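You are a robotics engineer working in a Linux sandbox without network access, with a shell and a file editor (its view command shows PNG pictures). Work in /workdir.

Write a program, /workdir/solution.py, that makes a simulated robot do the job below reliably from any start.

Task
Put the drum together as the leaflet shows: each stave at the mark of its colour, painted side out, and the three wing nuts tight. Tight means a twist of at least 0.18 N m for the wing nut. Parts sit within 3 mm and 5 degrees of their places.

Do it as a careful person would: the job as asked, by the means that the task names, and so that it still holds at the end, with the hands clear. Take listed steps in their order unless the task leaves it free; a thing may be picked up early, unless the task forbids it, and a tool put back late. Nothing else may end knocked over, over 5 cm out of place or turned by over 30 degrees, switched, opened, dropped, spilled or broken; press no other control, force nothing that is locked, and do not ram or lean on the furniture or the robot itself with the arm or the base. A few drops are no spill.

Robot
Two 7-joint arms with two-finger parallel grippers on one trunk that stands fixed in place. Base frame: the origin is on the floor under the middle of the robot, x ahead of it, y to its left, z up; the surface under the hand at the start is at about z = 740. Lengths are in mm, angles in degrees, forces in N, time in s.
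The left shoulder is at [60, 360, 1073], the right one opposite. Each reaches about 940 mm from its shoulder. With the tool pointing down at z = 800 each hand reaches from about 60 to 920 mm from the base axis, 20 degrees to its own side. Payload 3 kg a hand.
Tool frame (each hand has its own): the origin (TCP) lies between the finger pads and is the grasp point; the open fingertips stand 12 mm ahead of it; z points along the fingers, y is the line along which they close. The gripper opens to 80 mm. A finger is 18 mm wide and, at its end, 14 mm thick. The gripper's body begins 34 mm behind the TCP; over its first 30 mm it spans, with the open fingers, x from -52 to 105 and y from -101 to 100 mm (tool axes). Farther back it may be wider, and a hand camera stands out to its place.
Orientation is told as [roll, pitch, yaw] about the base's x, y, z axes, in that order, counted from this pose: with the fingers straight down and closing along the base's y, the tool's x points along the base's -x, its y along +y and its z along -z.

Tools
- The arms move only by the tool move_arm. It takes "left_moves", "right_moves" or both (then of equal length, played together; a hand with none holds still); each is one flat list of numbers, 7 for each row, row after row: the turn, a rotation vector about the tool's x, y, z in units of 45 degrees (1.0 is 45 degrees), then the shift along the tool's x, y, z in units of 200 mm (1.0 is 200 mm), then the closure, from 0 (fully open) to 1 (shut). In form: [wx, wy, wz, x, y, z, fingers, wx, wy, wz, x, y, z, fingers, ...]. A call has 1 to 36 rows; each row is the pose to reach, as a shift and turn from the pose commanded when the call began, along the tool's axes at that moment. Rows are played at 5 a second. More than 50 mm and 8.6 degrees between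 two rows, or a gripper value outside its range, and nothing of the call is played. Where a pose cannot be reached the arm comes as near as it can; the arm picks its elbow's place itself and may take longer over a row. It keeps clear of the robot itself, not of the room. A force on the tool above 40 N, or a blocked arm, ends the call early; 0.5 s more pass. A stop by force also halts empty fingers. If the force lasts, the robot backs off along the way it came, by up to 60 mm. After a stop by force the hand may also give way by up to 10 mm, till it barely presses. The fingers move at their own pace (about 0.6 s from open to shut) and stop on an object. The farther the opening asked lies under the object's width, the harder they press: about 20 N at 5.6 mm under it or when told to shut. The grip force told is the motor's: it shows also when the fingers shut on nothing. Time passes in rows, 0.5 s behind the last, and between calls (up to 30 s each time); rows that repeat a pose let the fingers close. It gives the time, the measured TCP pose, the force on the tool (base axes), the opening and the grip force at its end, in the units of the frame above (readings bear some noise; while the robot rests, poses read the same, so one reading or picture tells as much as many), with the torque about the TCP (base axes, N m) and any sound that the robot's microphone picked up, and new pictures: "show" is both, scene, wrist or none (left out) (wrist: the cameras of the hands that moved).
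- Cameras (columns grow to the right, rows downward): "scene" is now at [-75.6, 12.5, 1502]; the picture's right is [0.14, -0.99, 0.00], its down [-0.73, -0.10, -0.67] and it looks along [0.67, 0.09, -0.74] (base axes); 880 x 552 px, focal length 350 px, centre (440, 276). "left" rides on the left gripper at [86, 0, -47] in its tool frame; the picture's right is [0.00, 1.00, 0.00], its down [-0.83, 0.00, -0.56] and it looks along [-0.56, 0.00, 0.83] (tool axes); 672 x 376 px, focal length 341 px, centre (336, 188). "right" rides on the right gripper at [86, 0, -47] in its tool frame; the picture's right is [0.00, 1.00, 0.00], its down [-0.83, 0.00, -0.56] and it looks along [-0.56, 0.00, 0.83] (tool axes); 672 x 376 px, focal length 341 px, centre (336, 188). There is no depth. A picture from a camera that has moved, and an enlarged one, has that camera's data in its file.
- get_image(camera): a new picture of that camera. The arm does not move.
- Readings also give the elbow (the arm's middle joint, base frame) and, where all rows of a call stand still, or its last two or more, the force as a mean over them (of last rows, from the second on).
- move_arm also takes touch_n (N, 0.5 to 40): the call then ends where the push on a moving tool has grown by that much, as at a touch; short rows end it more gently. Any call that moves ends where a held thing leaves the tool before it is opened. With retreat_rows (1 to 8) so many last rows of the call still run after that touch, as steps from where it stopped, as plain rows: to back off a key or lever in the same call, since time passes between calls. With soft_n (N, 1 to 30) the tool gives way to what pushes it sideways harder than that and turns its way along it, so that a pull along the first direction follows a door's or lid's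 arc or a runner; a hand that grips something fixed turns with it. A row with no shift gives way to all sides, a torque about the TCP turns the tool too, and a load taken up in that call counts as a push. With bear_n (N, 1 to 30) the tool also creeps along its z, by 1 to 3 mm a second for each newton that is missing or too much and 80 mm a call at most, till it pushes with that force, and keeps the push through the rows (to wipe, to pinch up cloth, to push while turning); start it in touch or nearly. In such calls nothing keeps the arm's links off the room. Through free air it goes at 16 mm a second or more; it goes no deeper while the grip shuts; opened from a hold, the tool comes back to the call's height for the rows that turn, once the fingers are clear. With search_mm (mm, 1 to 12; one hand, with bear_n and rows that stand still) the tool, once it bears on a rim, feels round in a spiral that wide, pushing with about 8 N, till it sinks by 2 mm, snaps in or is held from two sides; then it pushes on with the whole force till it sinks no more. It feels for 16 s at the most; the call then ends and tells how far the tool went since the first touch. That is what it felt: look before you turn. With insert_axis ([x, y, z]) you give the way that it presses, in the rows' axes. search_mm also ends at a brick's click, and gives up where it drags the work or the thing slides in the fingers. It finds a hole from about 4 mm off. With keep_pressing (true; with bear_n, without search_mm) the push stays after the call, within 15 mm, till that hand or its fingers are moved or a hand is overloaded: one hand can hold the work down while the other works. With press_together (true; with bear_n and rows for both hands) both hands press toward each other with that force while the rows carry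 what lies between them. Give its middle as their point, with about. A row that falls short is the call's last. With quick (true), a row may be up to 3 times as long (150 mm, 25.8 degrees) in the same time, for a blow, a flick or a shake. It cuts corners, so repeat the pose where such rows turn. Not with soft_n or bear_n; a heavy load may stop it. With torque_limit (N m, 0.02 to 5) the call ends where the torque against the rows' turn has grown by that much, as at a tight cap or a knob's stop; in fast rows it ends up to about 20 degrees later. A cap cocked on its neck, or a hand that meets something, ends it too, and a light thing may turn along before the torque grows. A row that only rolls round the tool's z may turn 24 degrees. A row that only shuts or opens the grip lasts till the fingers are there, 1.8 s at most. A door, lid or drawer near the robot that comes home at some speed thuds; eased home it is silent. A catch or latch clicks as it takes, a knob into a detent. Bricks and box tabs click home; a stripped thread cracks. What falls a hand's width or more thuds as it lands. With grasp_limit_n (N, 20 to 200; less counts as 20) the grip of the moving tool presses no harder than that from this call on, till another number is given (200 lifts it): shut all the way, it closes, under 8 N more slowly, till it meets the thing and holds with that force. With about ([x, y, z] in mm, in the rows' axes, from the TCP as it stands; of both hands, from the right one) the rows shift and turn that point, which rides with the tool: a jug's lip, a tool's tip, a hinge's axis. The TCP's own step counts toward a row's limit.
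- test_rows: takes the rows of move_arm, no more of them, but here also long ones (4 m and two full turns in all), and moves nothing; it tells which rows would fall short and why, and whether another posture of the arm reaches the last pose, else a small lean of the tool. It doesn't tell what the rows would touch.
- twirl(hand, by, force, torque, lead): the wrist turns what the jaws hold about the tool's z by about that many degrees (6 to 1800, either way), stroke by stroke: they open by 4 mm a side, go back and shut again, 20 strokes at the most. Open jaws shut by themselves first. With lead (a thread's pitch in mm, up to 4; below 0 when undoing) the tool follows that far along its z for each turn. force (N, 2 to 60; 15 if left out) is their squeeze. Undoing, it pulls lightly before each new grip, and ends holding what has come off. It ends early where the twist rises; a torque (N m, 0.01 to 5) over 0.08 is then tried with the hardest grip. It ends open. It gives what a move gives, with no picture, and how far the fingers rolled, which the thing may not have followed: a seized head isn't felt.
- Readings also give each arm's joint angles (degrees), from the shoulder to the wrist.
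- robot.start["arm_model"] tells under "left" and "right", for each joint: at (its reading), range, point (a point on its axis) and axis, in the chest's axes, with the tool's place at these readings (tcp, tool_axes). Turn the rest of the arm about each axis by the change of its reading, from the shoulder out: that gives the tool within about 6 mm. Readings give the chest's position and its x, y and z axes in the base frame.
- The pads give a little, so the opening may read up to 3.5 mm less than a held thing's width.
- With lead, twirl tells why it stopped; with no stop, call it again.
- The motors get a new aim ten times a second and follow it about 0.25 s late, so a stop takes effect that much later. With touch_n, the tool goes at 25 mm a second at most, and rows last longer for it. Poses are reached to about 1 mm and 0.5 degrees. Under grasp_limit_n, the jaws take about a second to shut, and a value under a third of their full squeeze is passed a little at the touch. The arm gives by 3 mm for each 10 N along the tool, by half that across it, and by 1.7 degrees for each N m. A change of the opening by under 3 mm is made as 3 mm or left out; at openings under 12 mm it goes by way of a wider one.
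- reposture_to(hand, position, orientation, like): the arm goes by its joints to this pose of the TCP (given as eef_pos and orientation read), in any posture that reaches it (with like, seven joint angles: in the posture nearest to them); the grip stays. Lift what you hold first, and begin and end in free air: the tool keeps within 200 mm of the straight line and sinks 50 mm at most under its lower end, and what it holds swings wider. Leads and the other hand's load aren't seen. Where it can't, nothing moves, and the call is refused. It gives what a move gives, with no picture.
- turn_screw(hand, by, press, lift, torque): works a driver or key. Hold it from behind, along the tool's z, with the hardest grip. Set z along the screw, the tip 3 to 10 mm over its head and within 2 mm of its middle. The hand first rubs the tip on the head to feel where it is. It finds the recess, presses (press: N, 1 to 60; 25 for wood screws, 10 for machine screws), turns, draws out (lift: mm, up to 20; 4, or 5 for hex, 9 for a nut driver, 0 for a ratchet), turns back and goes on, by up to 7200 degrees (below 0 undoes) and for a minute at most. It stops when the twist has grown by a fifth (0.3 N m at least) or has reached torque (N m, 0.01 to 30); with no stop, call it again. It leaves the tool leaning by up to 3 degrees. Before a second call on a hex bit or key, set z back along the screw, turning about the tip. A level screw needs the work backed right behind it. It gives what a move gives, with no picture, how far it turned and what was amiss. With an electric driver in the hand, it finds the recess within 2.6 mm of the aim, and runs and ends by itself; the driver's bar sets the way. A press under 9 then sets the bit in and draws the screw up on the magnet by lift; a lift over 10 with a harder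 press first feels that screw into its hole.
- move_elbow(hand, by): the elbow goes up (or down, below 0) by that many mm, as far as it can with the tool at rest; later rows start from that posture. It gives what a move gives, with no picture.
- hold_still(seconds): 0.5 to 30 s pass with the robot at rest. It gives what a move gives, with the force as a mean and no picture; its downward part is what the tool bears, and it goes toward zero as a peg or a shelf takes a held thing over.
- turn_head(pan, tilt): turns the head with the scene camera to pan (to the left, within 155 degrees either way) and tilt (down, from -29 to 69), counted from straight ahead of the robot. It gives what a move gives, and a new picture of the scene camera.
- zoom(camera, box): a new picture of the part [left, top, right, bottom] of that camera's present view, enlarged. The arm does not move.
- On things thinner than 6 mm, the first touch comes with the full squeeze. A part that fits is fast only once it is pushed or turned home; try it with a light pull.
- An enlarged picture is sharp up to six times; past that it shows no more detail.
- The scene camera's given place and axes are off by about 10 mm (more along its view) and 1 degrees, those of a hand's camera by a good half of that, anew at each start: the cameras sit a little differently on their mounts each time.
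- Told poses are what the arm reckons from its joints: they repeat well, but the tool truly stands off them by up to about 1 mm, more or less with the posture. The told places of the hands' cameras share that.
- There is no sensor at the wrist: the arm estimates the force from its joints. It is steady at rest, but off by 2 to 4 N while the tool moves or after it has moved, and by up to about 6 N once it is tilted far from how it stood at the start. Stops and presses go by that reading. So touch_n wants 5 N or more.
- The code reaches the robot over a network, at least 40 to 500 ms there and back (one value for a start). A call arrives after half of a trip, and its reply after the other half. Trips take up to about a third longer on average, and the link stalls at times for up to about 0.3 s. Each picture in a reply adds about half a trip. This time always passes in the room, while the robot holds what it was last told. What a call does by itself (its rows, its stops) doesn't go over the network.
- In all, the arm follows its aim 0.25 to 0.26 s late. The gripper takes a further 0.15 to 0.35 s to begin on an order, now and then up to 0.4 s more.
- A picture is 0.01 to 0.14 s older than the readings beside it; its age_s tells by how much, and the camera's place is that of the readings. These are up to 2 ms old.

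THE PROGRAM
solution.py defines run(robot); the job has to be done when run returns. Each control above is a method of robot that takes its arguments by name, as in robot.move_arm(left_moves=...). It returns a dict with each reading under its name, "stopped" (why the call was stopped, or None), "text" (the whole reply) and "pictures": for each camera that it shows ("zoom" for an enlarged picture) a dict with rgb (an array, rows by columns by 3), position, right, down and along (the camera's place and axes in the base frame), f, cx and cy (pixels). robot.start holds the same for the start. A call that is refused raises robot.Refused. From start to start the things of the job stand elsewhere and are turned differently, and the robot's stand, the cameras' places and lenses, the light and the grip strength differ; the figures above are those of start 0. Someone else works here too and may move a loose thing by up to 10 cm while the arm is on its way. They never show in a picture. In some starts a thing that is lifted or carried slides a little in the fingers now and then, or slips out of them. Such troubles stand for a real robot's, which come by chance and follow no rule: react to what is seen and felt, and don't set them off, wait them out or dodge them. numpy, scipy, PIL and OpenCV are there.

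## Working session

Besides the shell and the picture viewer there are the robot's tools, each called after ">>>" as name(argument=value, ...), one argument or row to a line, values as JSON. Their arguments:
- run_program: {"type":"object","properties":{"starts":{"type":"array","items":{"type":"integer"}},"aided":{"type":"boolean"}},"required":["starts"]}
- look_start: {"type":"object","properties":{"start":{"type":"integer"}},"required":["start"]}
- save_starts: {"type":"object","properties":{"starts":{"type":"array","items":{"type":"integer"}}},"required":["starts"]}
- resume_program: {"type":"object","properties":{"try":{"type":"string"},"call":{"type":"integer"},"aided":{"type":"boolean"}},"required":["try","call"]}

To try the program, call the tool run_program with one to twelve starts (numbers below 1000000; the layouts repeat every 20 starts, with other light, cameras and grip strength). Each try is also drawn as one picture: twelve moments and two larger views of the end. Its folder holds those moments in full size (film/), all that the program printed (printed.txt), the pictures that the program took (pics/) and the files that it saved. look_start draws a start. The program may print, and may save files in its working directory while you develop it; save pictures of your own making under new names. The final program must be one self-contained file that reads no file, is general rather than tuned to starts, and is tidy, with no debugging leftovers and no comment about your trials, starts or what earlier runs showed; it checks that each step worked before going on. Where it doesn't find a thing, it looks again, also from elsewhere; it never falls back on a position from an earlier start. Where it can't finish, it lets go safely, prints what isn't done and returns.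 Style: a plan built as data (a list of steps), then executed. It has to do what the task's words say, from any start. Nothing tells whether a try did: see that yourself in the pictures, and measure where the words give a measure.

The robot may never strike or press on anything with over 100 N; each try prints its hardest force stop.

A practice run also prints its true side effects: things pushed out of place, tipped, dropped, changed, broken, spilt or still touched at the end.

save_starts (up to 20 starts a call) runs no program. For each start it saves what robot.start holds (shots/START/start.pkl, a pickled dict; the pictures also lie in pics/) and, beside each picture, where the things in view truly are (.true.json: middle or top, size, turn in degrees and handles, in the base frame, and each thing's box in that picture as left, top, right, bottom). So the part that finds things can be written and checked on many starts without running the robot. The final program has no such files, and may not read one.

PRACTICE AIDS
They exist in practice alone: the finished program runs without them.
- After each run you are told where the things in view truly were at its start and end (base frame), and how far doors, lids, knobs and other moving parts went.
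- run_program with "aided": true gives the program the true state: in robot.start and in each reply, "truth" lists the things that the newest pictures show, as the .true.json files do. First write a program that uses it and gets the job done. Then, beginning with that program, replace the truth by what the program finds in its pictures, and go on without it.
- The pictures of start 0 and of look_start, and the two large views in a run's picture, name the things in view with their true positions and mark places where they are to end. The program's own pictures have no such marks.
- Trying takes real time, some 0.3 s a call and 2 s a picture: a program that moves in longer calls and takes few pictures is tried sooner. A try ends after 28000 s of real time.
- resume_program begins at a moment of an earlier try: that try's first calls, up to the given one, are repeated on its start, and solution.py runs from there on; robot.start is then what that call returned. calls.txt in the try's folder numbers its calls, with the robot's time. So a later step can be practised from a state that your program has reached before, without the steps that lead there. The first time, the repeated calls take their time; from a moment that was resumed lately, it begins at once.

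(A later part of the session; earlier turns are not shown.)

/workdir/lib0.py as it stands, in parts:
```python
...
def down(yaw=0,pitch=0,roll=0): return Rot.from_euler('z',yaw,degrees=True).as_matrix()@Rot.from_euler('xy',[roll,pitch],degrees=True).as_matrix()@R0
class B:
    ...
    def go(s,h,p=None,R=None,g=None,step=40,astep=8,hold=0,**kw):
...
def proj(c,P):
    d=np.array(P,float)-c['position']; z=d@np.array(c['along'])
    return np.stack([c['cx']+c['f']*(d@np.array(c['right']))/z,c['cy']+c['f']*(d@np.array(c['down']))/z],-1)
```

```bash
cd /workdir; ls runs/003_start0 runs/003_start0/*/; cat runs/003_start0/calls.txt; cat > mont.py <<'E'
import sys
from PIL import Image
out=sys.argv[1]; cols=int(sys.argv[2]); fs=sys.argv[3:]
ims=[Image.open(f).convert('RGB') for f in fs]
w=max(i.width for i in ims);h=max(i.height for i in ims)
rows=(len(ims)+cols-1)//cols
W=Image.new('RGB',(w*cols,h*rows))
for i,im in enumerate(ims): W.paste(im,((i%cols)*w,(i//cols)*h))
if W.width>2000: W=W.resize((2000,int(W.height*2000/W.width)),Image.LANCZOS)
W.save(out)
E
P=(runs/003_start0/pics/*zoom*.png); python3 mont.py v/a.png 2 ${P[@]:1:6};  python3 mont.py v/b.png 2 ${P[0]} ${P[@]:7:5}
```

```text
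runs/003_start0:
calls.txt
film
film.png
pics
printed.txt
solution.py

runs/003_start0/film/:
00_0s.png
01_0s.png
02_6s.png
03_6s.png
04_6s.png
05_6s.png
06_6s.png
07_6s.png
08_6s.png
09_6s.png
10_10s.png
11_10s.png

runs/003_start0/pics/:
000_left.json
000_left.png
000_right.json
000_right.png
000_scene.json
000_scene.png
004_scene.json
004_scene.png
005_zoom.json
005_zoom.png
006_zoom.json
006_zoom.png
007_zoom.json
007_zoom.png
008_zoom.json
008_zoom.png
009_zoom.json
009_zoom.png
010_zoom.json
010_zoom.png
011_zoom.json
011_zoom.png
012_zoom.json
012_zoom.png
013_zoom.json
013_zoom.png
014_zoom.json
014_zoom.png
015_zoom.json
015_zoom.png
016_zoom.json
016_zoom.png
1 2.4 s move_arm
2 6.3 s move_arm
3 6.5 s get_image
4 6.8 s zoom
5 7.0 s zoom
6 7.3 s zoom
7 7.6 s zoom
8 7.9 s zoom
9 8.2 s zoom
10 8.5 s zoom
11 8.8 s zoom
12 9.1 s zoom
13 9.4 s zoom
14 9.7 s zoom
15 10.0 s zoom
```

View /workdir/v/a.png

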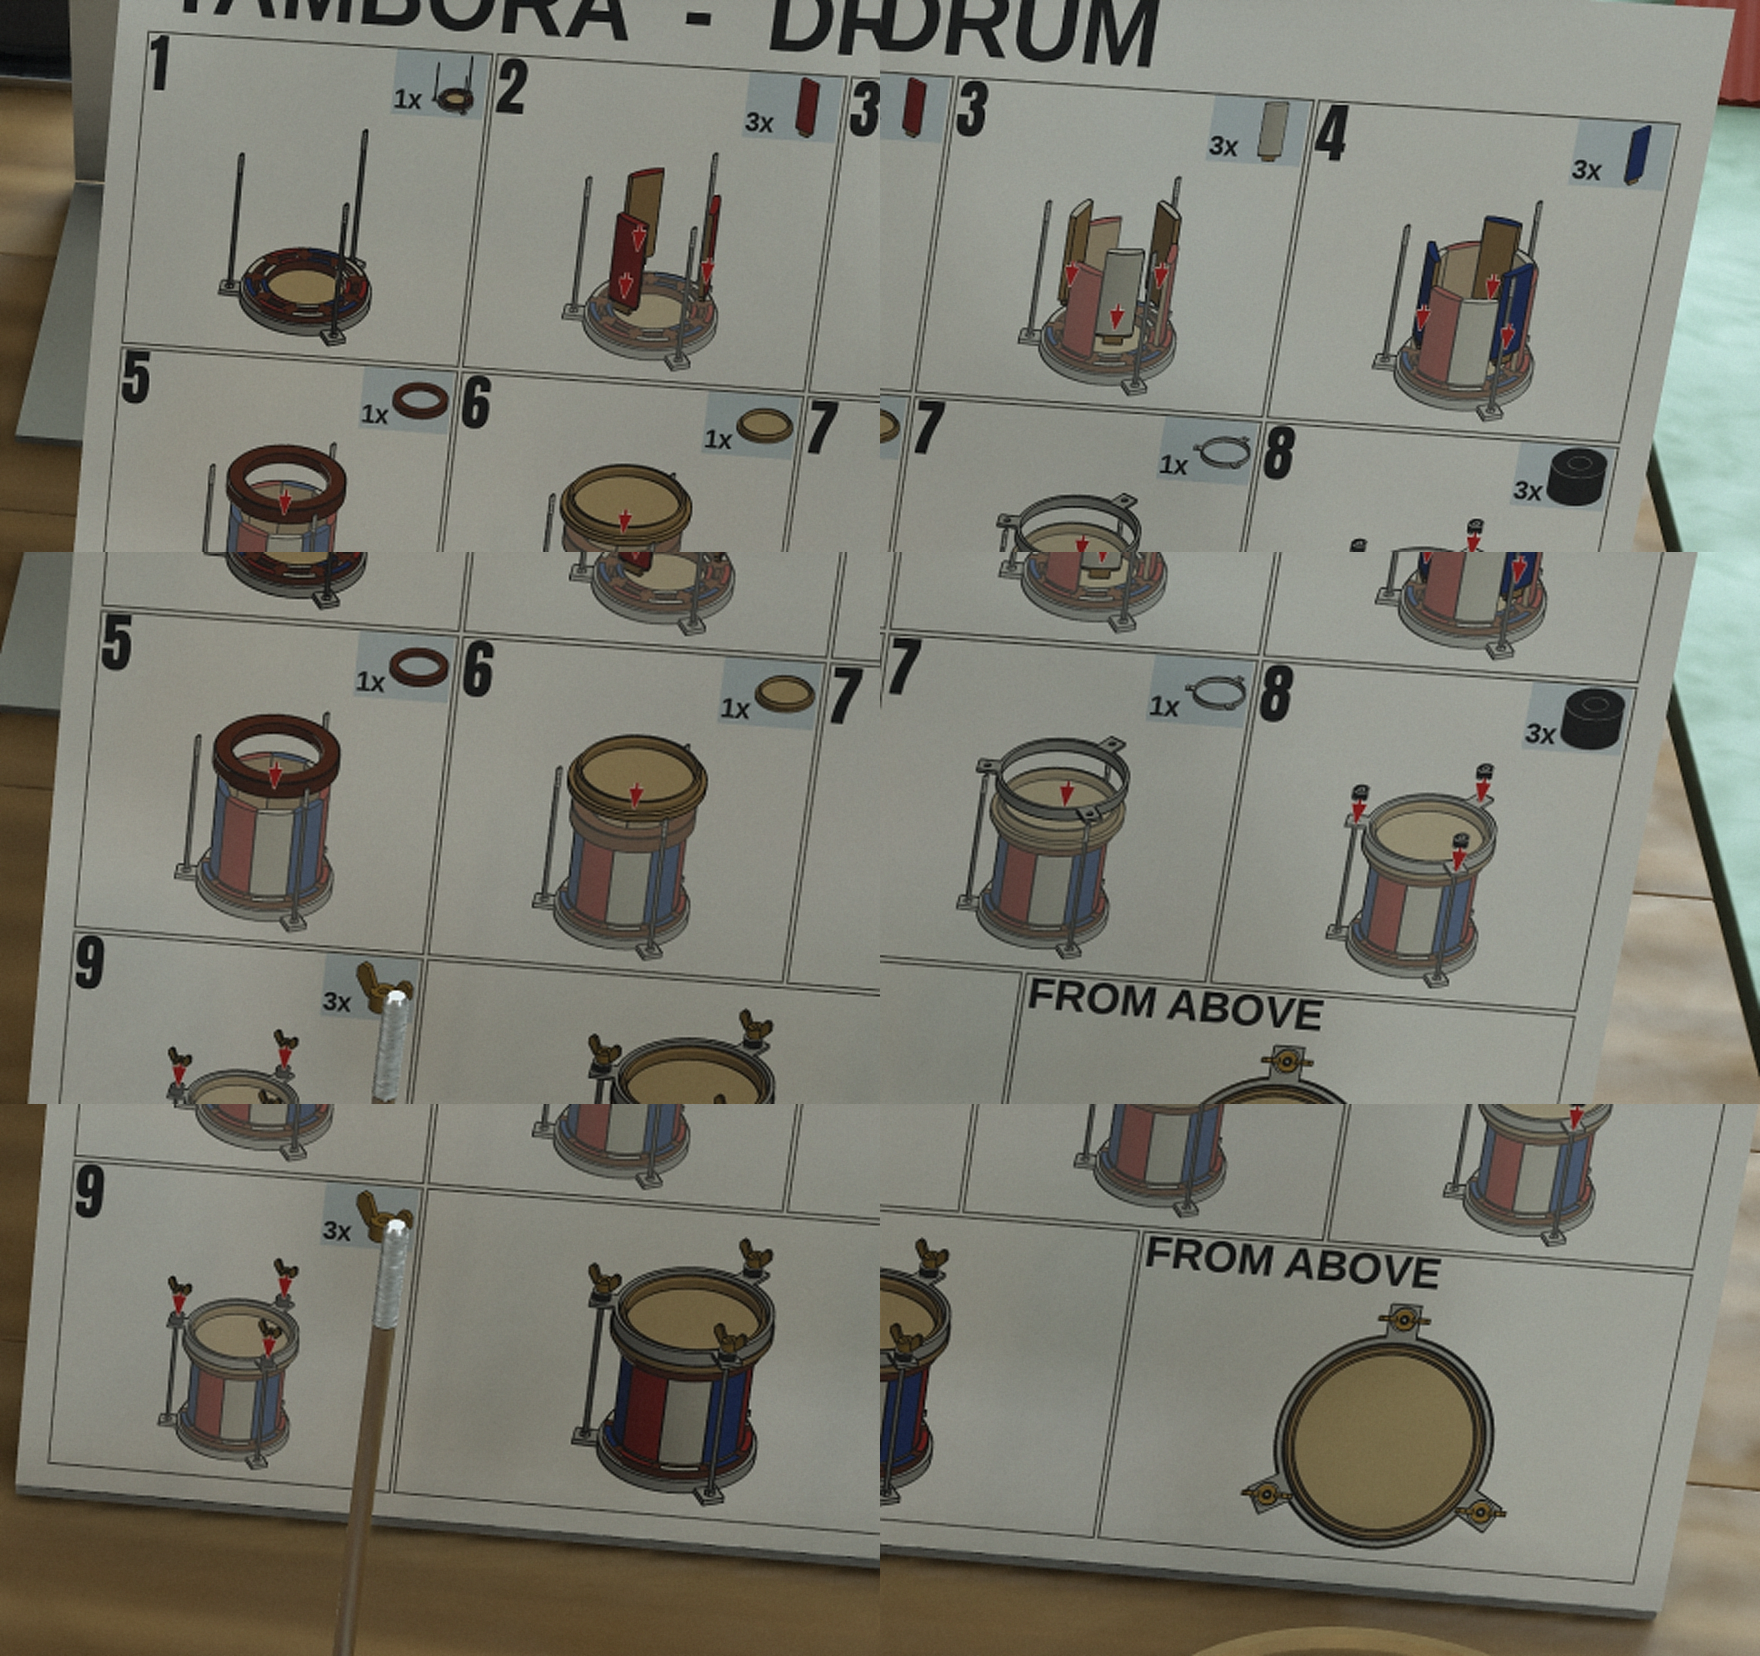

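View /workdir/v/b.png

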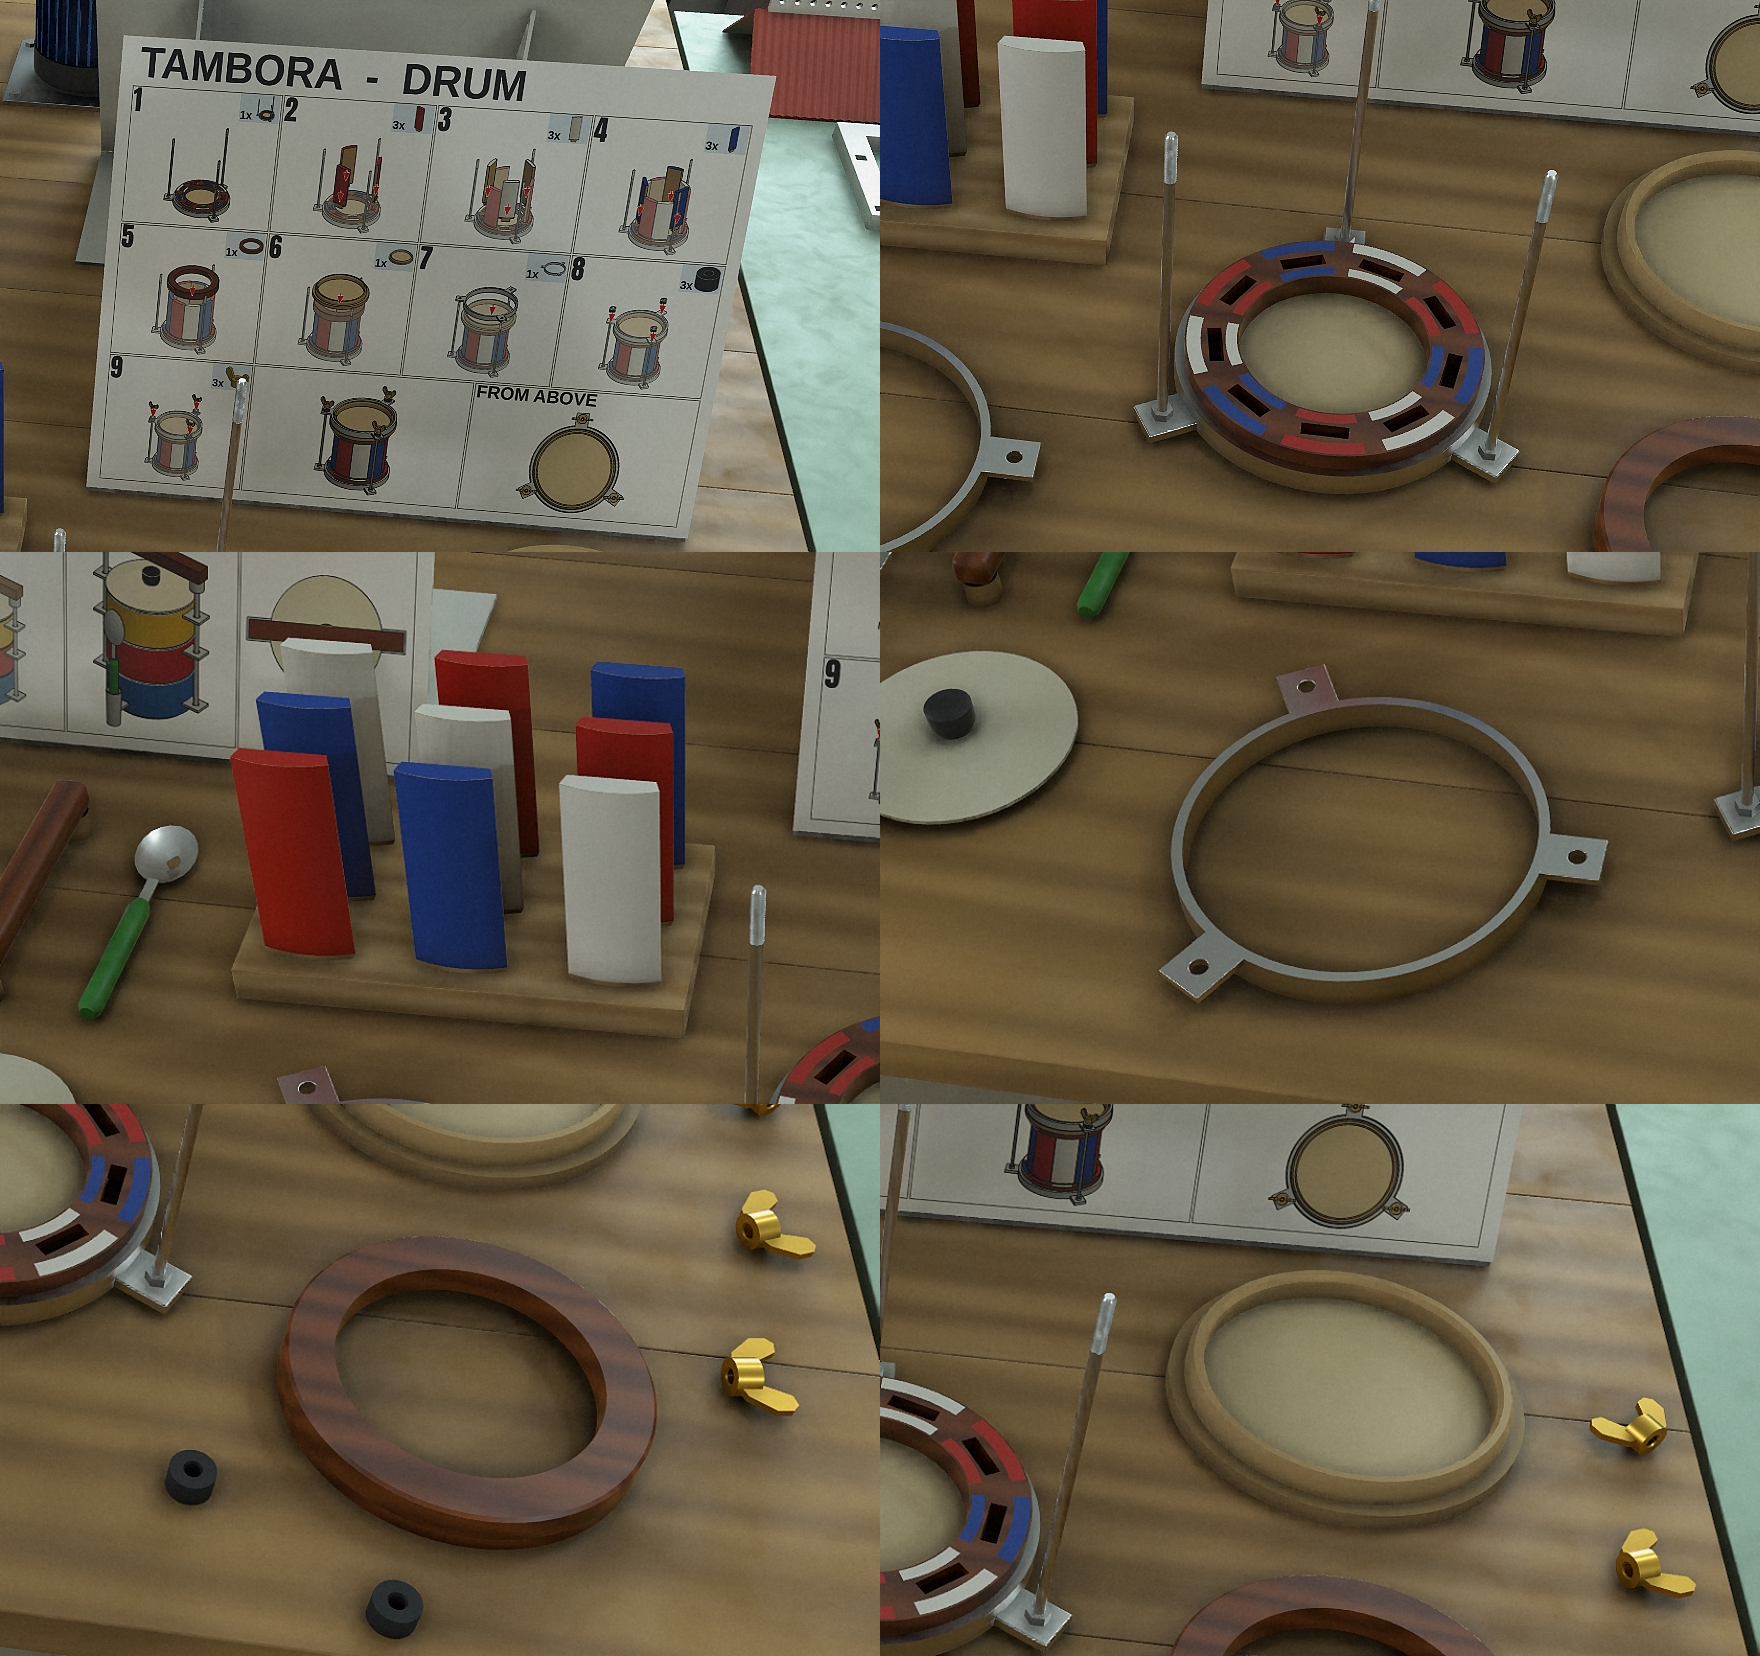

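```bash
cd /workdir; cat >> lib0.py <<'E'
CAMP=np.array([86.,0,-47]); CAMA=np.array([-0.5616,0,0.8274])
def viewpose(P,dist,yaw,pitch=0,roll=0):
    R=down(yaw,pitch,roll)
    return np.array(P,float)-R@(CAMP+CAMA*dist),R
def zoomat(robot,h,c,P,k):
    u,v=proj(c,P); w=c['cx']/k; hh=c['cy']/k
    u=np.clip(u,w,2*c['cx']-w); v=np.clip(v,hh,2*c['cy']-hh)
    return robot.zoom(camera=h,box=[float(u-w),float(v-hh),float(u+w),float(v+hh)])['pictures']['zoom']
E
cat lib0.py > solution.py; cat >> solution.py <<'E'
def run(robot):
    b=B(robot)
    b.go('left',[400,600,1100])
    def view(h,P,d,yaw,pitch,roll,k):
        p,R=viewpose(P,d,yaw,pitch,roll)
        r=b.go(h,p,R,show='wrist')
        c=r['pictures'][h]
        if k>1: zoomat(robot,h,c,P,k)
    C=[644,5,770]
    for yaw,pitch,roll in [(0,0,0),(0,30,0),(60,15,0),(-60,15,0),(90,0,0),(-90,30,0),(0,15,20),(0,15,-20)]:
        view('right',C,330,yaw,pitch,roll,1.7)
    view('right',[538,-213,750],250,0,0,0,1.3)
    view('right',[538,-213,750],250,0,30,0,1.3)
    view('right',[754,-229,750],250,0,0,0,1.3)
    view('right',[754,-229,750],250,0,30,0,1.3)
    view('right',[474,-97,746],150,0,0,0,4)
    view('right',[474,-97,746],150,0,30,0,4)
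    b.go('right',[500,-300,1000],down())
    c=robot.get_image(camera='scene')['pictures']['scene']
    zoomat(robot,'scene',c,[500,-300,1050],4)
    b.go('right',[500,-300,1000],down(90))
    zoomat(robot,'scene',c,[500,-300,1050],4)
    b.go('right',[400,-550,1100],down())
    for yaw,pitch,roll in [(0,0,0),(0,30,0),(60,15,0),(-60,15,0),(-90,0,0)]:
        view('left',C,330,yaw,pitch,roll,1.7)
    for yaw,pitch,roll in [(0,0,0),(0,30,0),(-90,0,0)]:
        view('left',[757,255,880],250,yaw,pitch,roll,1.5)
    for yaw,pitch,roll in [(0,0,0),(0,30,0)]:
        view('left',[544,267,750],260,yaw,pitch,roll,1)
E
```

```text
(no output)
```

>>> run_program(
  starts=[0],
)

```text
start 0: the program ran to its end; ended at 67 s after 53 calls; force stops 3, the hardest at 40 N; side effects: none; picture: runs/004_start0/film.png
truly, at the start (base frame, mm): drum base middle [644.0, 5.0, 840.0], turned -90.0 degrees; red stave middle [709.0, 332.0, 814.0], turned -89.0 degrees; white stave middle [757.0, 255.0, 814.0], turned -89.0 degrees; blue stave middle [805.0, 179.0, 814.0], turned -89.0 degrees; red stave middle [759.0, 177.0, 814.0], turned -89.0 degrees; white stave middle [801.0, 335.0, 814.0], turned -89.0 degrees; blue stave middle [711.0, 254.0, 814.0], turned -89.0 degrees; red stave middle [803.0, 257.0, 814.0], turned -89.0 degrees; white stave middle [713.0, 176.0, 814.0], turned -89.0 degrees; blue stave middle [755.0, 333.0, 814.0], turned -89.0 degrees; bearing ring middle [538.0, -213.0, 750.0], turned -95.0 degrees; drum head middle [754.0, -229.0, 751.0], turned -95.0 degrees; tension hoop middle [544.0, 267.0, 748.0], turned -60.0 degrees; buffer middle [421.0, -178.0, 746.0], turned -21.0 degrees; buffer middle [482.0, 12.0, 746.0],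 turned -109.0 degrees; buffer middle [474.0, -97.0, 746.0], turned 31.0 degrees
truly, at the end (base frame, mm): drum base middle [644.0, 5.0, 840.0], turned -90.0 degrees; red stave middle [709.0, 332.0, 814.0], turned -89.0 degrees; white stave middle [757.0, 255.0, 814.0], turned -89.0 degrees; blue stave middle [805.0, 179.0, 814.0], turned -89.0 degrees; red stave middle [759.0, 177.0, 814.0], turned -89.0 degrees; white stave middle [801.0, 335.0, 814.0], turned -89.0 degrees; blue stave middle [711.0, 254.0, 814.0], turned -89.0 degrees; red stave middle [803.0, 257.0, 814.0], turned -89.0 degrees; white stave middle [713.0, 176.0, 814.0], turned -89.0 degrees; blue stave middle [755.0, 333.0, 814.0], turned -89.0 degrees; bearing ring middle [538.0, -213.0, 750.0], turned -95.0 degrees; drum head middle [754.0, -229.0, 751.0], turned -95.0 degrees; tension hoop middle [544.0, 267.0, 748.0], turned -60.0 degrees; buffer middle [421.0, -178.0, 746.0], turned -21.0 degrees; buffer middle [482.0, 12.0, 746.0], turned -109.0 degrees; buffer middle [474.0, -97.0, 746.0], turned 31.0 degrees
1.3] M [0.01, 0.01, -0.03] w 79.9 0.1 None
right t 35.8 to [514.1 -97.  811.9] at [634.8, -28.1, 1012.9] [1.1, 29.3, -87.1] F [1.2, -0.2, -0.6] M [0.18, 0.1, 0.0] w 79.9 0.1 None
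right t 37.1 to [ 500. -300. 1000.] at [632.9, -29.4, 1012.9] [1.2, 28.8, -86.5] F [0.1, 1.1, 0.1] M [-0.02, 0.12, -0.1] w 79.9 0.1 None
right t 38.5 to [ 500. -300. 1000.] at [632.0, -29.3, 1014.0] [1.2, 28.8, -86.5] F [0.1, 0.4, 1.1] M [0.06, 0.07, -0.09] w 79.9 0.1 None
right t 39.9 to [ 400. -550. 1100.] at [628.8, -33.3, 1014.5] [1.2, 28.5, -86.2] F [-0.5, 1.4, 0.4] M [0.03, 0.05, -0.13] w 79.9 0.0 None
left t 43.7 to [544.7   5.  996. ] at [530.4, 61.2, 1005.3] [0.1, 0.4, 0.2] F [0.3, 2.5, 0.2] M [0.06, -0.02, 0.12] w 79.9 0.0 stopped in row 16 (left hand): the force on the tool passed its limit at 40 N (the readings are from after the stop) (hand on the other arm); the commanded pose is now the measured one
left t 45.5 to [ 671.     5.  1015.4] at [560.1, 53.7, 1005.7] [-0.1, 6.0, -0.4] F [0.5, 0.6, -0.3] M [0.04, -0.07, 0.16] w 79.9 0.0 stopped in row 3 (right hand): the force on the tool passed its limit at 40 N (the readings are from after the stop) (hand on the other arm); the commanded pose is now the measured one
left t 47.3 to [ 625.3  -27.4 1014. ] at [577.9, 37.1, 1005.3] [-2.4, 8.2, 16.3] F [-1.6, 3.7, -0.1] M [-0.26, -0.36, 0.03] w 79.9 0.1 stopped in row 4 (right hand): the force on the tool passed its limit at 40 N (the readings are from after the stop) (hand on the other arm); the commanded pose is now the measured one
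left t 50.4 to [ 625.3   37.4 1014. ] at [632.7, 49.1, 1018.5] [-3.2, 10.2, -58.8] F [3.4, 28.1, 6.2] M [-3.77, 0.05, 0.62] w 79.9 0.1 None
left t 52.5 to [644.  104.3 996. ] at [638.5, 94.6, 998.0] [0.1, 6.2, -92.1] F [1.1, 1.9, 0.2] M [-0.03, -0.11, -0.18] w 79.9 0.0 None
left t 56.0 to [ 702.6  255.  1039.8] at [701.7, 254.8, 1039.2] [-0.3, 0.4, 0.3] F [0.7, 0.8, 0.5] M [0.05, -0.11, 0.01] w 79.9 0.0 None
left t 58.1 to [ 789.8  255.  1045.6] at [758.9, 255.9, 1042.9] [-0.1, 19.5, 0.2] F [-0.1, 1.2, 0.8] M [-0.16, -0.15, 0.26] w 79.9 0.1 None
left t 61.8 to [ 757.   309.4 1039.8] at [757.0, 308.8, 1040.9] [0.1, 0.2, -90.3] F [0.7, 1.3, 0.6] M [-0.13, -0.1, 0.26] w 79.9 0.0 None
left t 65.2 to [484.  267.  918.1] at [483.3, 265.9, 919.0] [0.1, 0.1, 0.4] F [1.2, 1.5, 0.1] M [-0.18, -0.09, 0.07] w 79.9 0.2 None
left t 66.8 to [576.1 267.  925.6] at [576.9, 267.0, 925.7] [0.1, 30.0, -0.4] F [-1.3, 0.3, 0.9] M [-0.14, -0.38, 0.06] w 79.9 0.1 None
```

```bash
cd /workdir; cat runs/004_start0/printed.txt | cut -c1-330 | head -20
```

```text
left t 2.4 to [ 400.  600. 1100.] at [400.4, 600.5, 1099.4] [-0.3, 0.0, 0.0] F [0.6, 0.7, 0.2] M [-0.08, -0.22, 0.09] w 79.9 0.0 None
right t 4.3 to [544.7   5.  996. ] at [544.1, 4.8, 996.5] [-0.2, 0.0, -0.1] F [-1.8, 1.6, 3.4] M [0.01, -0.22, -0.12] w 79.9 0.1 None
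right t 6.4 to [ 671.     5.  1015.4] at [657.0, 5.2, 1013.2] [0.4, 26.6, 0.3] F [0.2, 0.5, -0.9] M [0.05, 0.06, -0.11] w 79.9 0.0 None
right t 9.1 to [ 625.3  -27.4 1014. ] at [625.3, -27.8, 1013.7] [-0.1, 15.1, 60.4] F [-0.8, 2.1, -0.2] M [-0.27, 0.0, -0.04] w 79.9 0.1 None
right t 13.4 to [ 625.3   37.4 1014. ] at [625.5, 37.6, 1013.8] [0.0, 14.7, -60.8] F [-0.8, -1.0, 1.4] M [0.12, -0.08, 0.07] w 79.9 0.1 None
right t 18.3 to [644.  -94.3 996. ] at [644.7, -94.3, 995.2] [0.1, -0.2, 90.5] F [1.0, 0.7, 2.2] M [0.05, 0.11, -0.12] w 79.9 0.1 None
right t 24.8 to [ 644.   -22.  1015.4] at [643.3, -20.9, 1016.3] [-0.2, 30.2, -90.5] F [-1.0, 0.8, 1.1] M [-0.04, 0.0, -0.1] w 79.9 0.2 None
right t 26.9 to [ 603.   -72.3 1000.9] at [642.1, -23.3, 1015.9] [1.1, 29.8, -87.1] F [-1.2, 1.1, 0.4] M [-0.03, -0.08, -0.12] w 79.9 0.0 None
right t 28.2 to [ 603.    82.3 1000.9] at [642.0, -23.1, 1015.9] [1.1, 29.8, -87.1] F [-1.2, 1.1, 0.4] M [-0.03, -0.08, -0.1] w 79.9 0.1 None
right t 29.5 to [ 483.6 -213.   909.8] at [640.1, -24.4, 1015.7] [1.1, 29.8, -87.1] F [-1.5, 0.5, 0.6] M [-0.01, -0.15, -0.13] w 79.9 0.1 None
right t 30.7 to [ 570.8 -213.   915.6] at [638.9, -24.7, 1016.0] [1.1, 29.8, -87.1] F [-0.4, 0.9, 1.1] M [-0.04, -0.12, -0.1] w 79.9 0.0 None
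right t 32.0 to [ 699.6 -229.   909.8] at [638.1, -26.8, 1015.7] [1.1, 29.8, -87.1] F [-0.3, 1.2, 1.0] M [-0.08, -0.08, -0.15] w 79.9 0.0 None
right t 33.3 to [ 786.8 -229.   915.6] at [638.2, -27.6, 1014.8] [1.1, 29.3, -87.1] F [1.1, 0.6, 1.4] M [-0.08, 0.03, -0.04] w 79.9 0.1 None
right t 34.5 to [475.8 -97.  823.1] at [636.7, -27.8, 1013.8] [1.1, 29.3, -87.1] F [0.8, -0.1, 1.3] M [0.01, 0.01, -0.03] w 79.9 0.1 None
right t 35.8 to [514.1 -97.  811.9] at [634.8, -28.1, 1012.9] [1.1, 29.3, -87.1] F [1.2, -0.2, -0.6] M [0.18, 0.1, 0.0] w 79.9 0.1 None
right t 37.1 to [ 500. -300. 1000.] at [632.9, -29.4, 1012.9] [1.2, 28.8, -86.5] F [0.1, 1.1, 0.1] M [-0.02, 0.12, -0.1] w 79.9 0.1 None
right t 38.5 to [ 500. -300. 1000.] at [632.0, -29.3, 1014.0] [1.2, 28.8, -86.5] F [0.1, 0.4, 1.1] M [0.06, 0.07, -0.09] w 79.9 0.1 None
right t 39.9 to [ 400. -550. 1100.] at [628.8, -33.3, 1014.5] [1.2, 28.5, -86.2] F [-0.5, 1.4, 0.4] M [0.03, 0.05, -0.13] w 79.9 0.0 None
left t 43.7 to [544.7   5.  996. ] at [530.4, 61.2, 1005.3] [0.1, 0.4, 0.2] F [0.3, 2.5, 0.2] M [0.06, -0.02, 0.12] w 79.9 0.0 stopped in row 16 (left hand): the force on the tool passed its limit at 40 N (the readings are from after the stop) (hand on the other arm); the commanded pose is now the measured one
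left t 45.5 to [ 671.     5.  1015.4] at [560.1, 53.7, 1005.7] [-0.1, 6.0, -0.4] F [0.5, 0.6, -0.3] M [0.04, -0.07, 0.16] w 79.9 0.0 stopped in row 3 (right hand): the force on the tool passed its limit at 40 N (the readings are from after the stop) (hand on the other arm); the commanded pose is now the measured one
```

```bash
cd /workdir; head -18 runs/004_start0/calls.txt; cat lib0.py > solution.py; cat >> solution.py <<'E'
def run(robot):
    print(robot.start['text'])
    b=B(robot)
    r=b.go('right',[600,-100,1050],down(-40,10))
    print(r['text'])
    print(robot.test_rows(right_moves=[0,0,0,0,0,-.2,0]))
    print([x for x in dir(robot) if not x.startswith('_')])
E
```

```text
1 2.4 s move_arm
2 4.3 s move_arm
3 4.6 s zoom
4 6.4 s move_arm
5 6.7 s zoom
6 9.1 s move_arm
7 9.4 s zoom
8 13.4 s move_arm
9 13.6 s zoom
10 18.3 s move_arm
11 18.6 s zoom
12 24.8 s move_arm
13 25.1 s zoom
14 26.9 s move_arm
15 27.2 s zoom
16 28.2 s move_arm
17 28.5 s zoom
18 29.5 s move_arm
```

>>> resume_program(
  try="runs/004_start0",
  call=14,
)

```text
start 0: the program ran to its end; ended at 28 s after 2 calls; force stops 0; side effects: none; picture: runs/005_start0/film.png
truly, at the start (base frame, mm): drum base middle [644.0, 5.0, 840.0], turned -90.0 degrees; red stave middle [709.0, 332.0, 814.0], turned -89.0 degrees; white stave middle [757.0, 255.0, 814.0], turned -89.0 degrees; blue stave middle [805.0, 179.0, 814.0], turned -89.0 degrees; red stave middle [759.0, 177.0, 814.0], turned -89.0 degrees; white stave middle [801.0, 335.0, 814.0], turned -89.0 degrees; blue stave middle [711.0, 254.0, 814.0], turned -89.0 degrees; red stave middle [803.0, 257.0, 814.0], turned -89.0 degrees; white stave middle [713.0, 176.0, 814.0], turned -89.0 degrees; blue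 stave middle [755.0, 333.0, 814.0], turned -89.0 degrees; bearing ring middle [538.0, -213.0, 750.0], turned -95.0 degrees; drum head middle [754.0, -229.0, 751.0], turned -95.0 degrees; tension hoop middle [544.0, 267.0, 748.0], turned -60.0 degrees; buffer middle [421.0, -178.0, 746.0], turned -21.0 degrees; buffer middle [482.0, 12.0, 746.0], turned -109.0 degrees; buffer middle [474.0, -97.0, 746.0], turned 31.0 degrees
truly, at the end (base frame, mm): drum base middle [644.0, 5.0, 840.0], turned -90.0 degrees; red stave middle [709.0, 332.0, 814.0], turned -89.0 degrees; white stave middle [757.0, 255.0, 814.0], turned -89.0 degrees; blue stave middle [805.0, 179.0, 814.0], turned -89.0 degrees; red stave middle [759.0, 177.0, 814.0], turned -89.0 degrees; white stave middle [801.0, 335.0, 814.0], turned -89.0 degrees; blue stave middle [711.0, 254.0, 814.0], turned -89.0 degrees; red stave middle [803.0, 257.0, 814.0], turned -89.0 degrees; white stave middle [713.0, 176.0, 814.0], turned -89.0 degrees; blue stave middle [755.0, 333.0, 814.0], turned -89.0 degrees; bearing ring middle [538.0, -213.0, 750.0], turned -95.0 degrees; drum head middle [754.0, -229.0, 751.0], turned -95.0 degrees; tension hoop middle [544.0, 267.0, 748.0], turned -60.0 degrees; buffer middle [421.0, -178.0, 746.0], turned -21.0 degrees; buffer middle [482.0, 12.0, 746.0], turned -109.0 degrees; buffer middle [474.0, -97.0, 746.0], turned 31.0 degrees
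clock: 26.9
left_eef_pos: [400.1, 599.6, 1099.7]
left_orientation: [-0.1, 0.0, 0.1]
left_contact_force: [0.9, -0.3, 0.5]
left_moment: [-0.04, -0.04, 0.11]
left_gripper_width: 79.9
left_gripper_force: 0.0
left_joint angles: [-12.1, -26.0, -20.8, 139.1, -9.8, 65.8, -26.8]
left_elbow: [-13.9, 374.1, 1391.0]
right_eef_pos: [642.0, -23.3, 1015.9]
right_orientation: [1.1, 29.8, -87.1]
right_contact_force: [-1.2, 1.1, 0.4]
right_moment: [-0.03, -0.08, -0.12]
right_gripper_width: 79.9
right_gripper_force: 0.0
right_joint angles: [-36.4, 98.7, 106.3, 101.1, -81.9, 81.0, -209.1]
right_elbow: [360.7, -484.2, 1047.8]
right hand out of reach, approached as far as the arm can: row 1 (row 1: joint 2, 7 at its end (1 is at the shoulder); short by 4.0 mm and 5.0 degrees)
right joints allow a turn about the tool's z of: [360.0, 0.0]
chest position: [0.0, 0.0, 1073.0]
chest axes: [[1.0, 0.0, 0.0], [0.0, 1.0, 0.0], [0.0, 0.0, 1.0]]
head pan, tilt: [8.1, 47.7]
right t 27.9 to [ 600. -100. 1050.] at [641.2, -25.1, 1017.1] [1.1, 29.8, -87.1] F [-1.4, 0.5, -0.2] M [0.02, -0.03, -0.16] w 79.9 0.1 None
clock: 27.9
left_eef_pos: [400.1, 599.6, 1099.8]
left_orientation: [-0.1, 0.0, 0.1]
left_contact_force: [0.6, -0.3, -0.1]
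left_moment: [-0.06, -0.06, 0.14]
left_gripper_width: 79.9
left_gripper_force: 0.0
left_joint angles: [-12.1, -26.0, -20.8, 139.1, -9.8, 65.8, -26.8]
left_elbow: [-13.9, 374.1, 1391.0]
right_eef_pos: [641.2, -25.1, 1017.1]
right_orientation: [1.1, 29.8, -87.1]
right_contact_force: [-1.4, 0.5, -0.2]
right_moment: [0.02, -0.03, -0.16]
right_gripper_width: 79.9
right_gripper_force: 0.1
right_joint angles: [-36.7, 98.6, 106.4, 101.3, -81.7, 81.1, -209.0]
right_elbow: [361.0, -485.0, 1048.9]
right hand out of reach, approached as far as the arm can: row 1 (row 1: joint 2, 7 at its end (1 is at the shoulder); short by 12.0 mm and 7.0 degrees)
right joints allow a turn about the tool's z of: [360.0, 0.0]
chest position: [0.0, 0.0, 1073.0]
chest axes: [[1.0, 0.0, 0.0], [0.0, 1.0, 0.0], [0.0, 0.0, 1.0]]
head pan, tilt: [8.1, 47.7]
{'stopped': None, 'text': 'every row is in reach', 'every row is in reach': '', 'pictures': {}}
['Refused', 'start']
```

```bash
cd /workdir; ls runs/004_start0/pics/*.png | xargs -n1 basename | tr '\n' ' '; P=(runs/004_start0/pics/*zoom*.png); python3 mont.py v/a.png 3 ${P[@]:0:6} ${P[@]: -3} $(ls runs/004_start0/pics/*left.png | tail -3)
```

```text
000_left.png 000_right.png 000_scene.png 002_right.png 003_zoom.png 004_right.png 006_zoom.png 007_right.png 008_zoom.png 009_right.png 011_zoom.png 012_right.png 013_zoom.png 015_right.png 017_zoom.png 018_right.png 019_zoom.png 020_right.png 021_zoom.png 022_right.png 023_zoom.png 024_right.png 026_zoom.png 027_right.png 028_zoom.png 029_right.png 030_zoom.png 031_right.png 032_zoom.png 033_right.png 035_zoom.png 037_scene.png 038_zoom.png 040_zoom.png 042_left.png 044_zoom.png 045_left.png 046_zoom.png 047_left.png 048_zoom.png 049_left.png 051_zoom.png 052_left.png 053_zoom.png 054_left.png 056_zoom.png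 057_left.png 058_zoom.png 059_left.png 061_zoom.png 062_left.png 063_left.png 
```

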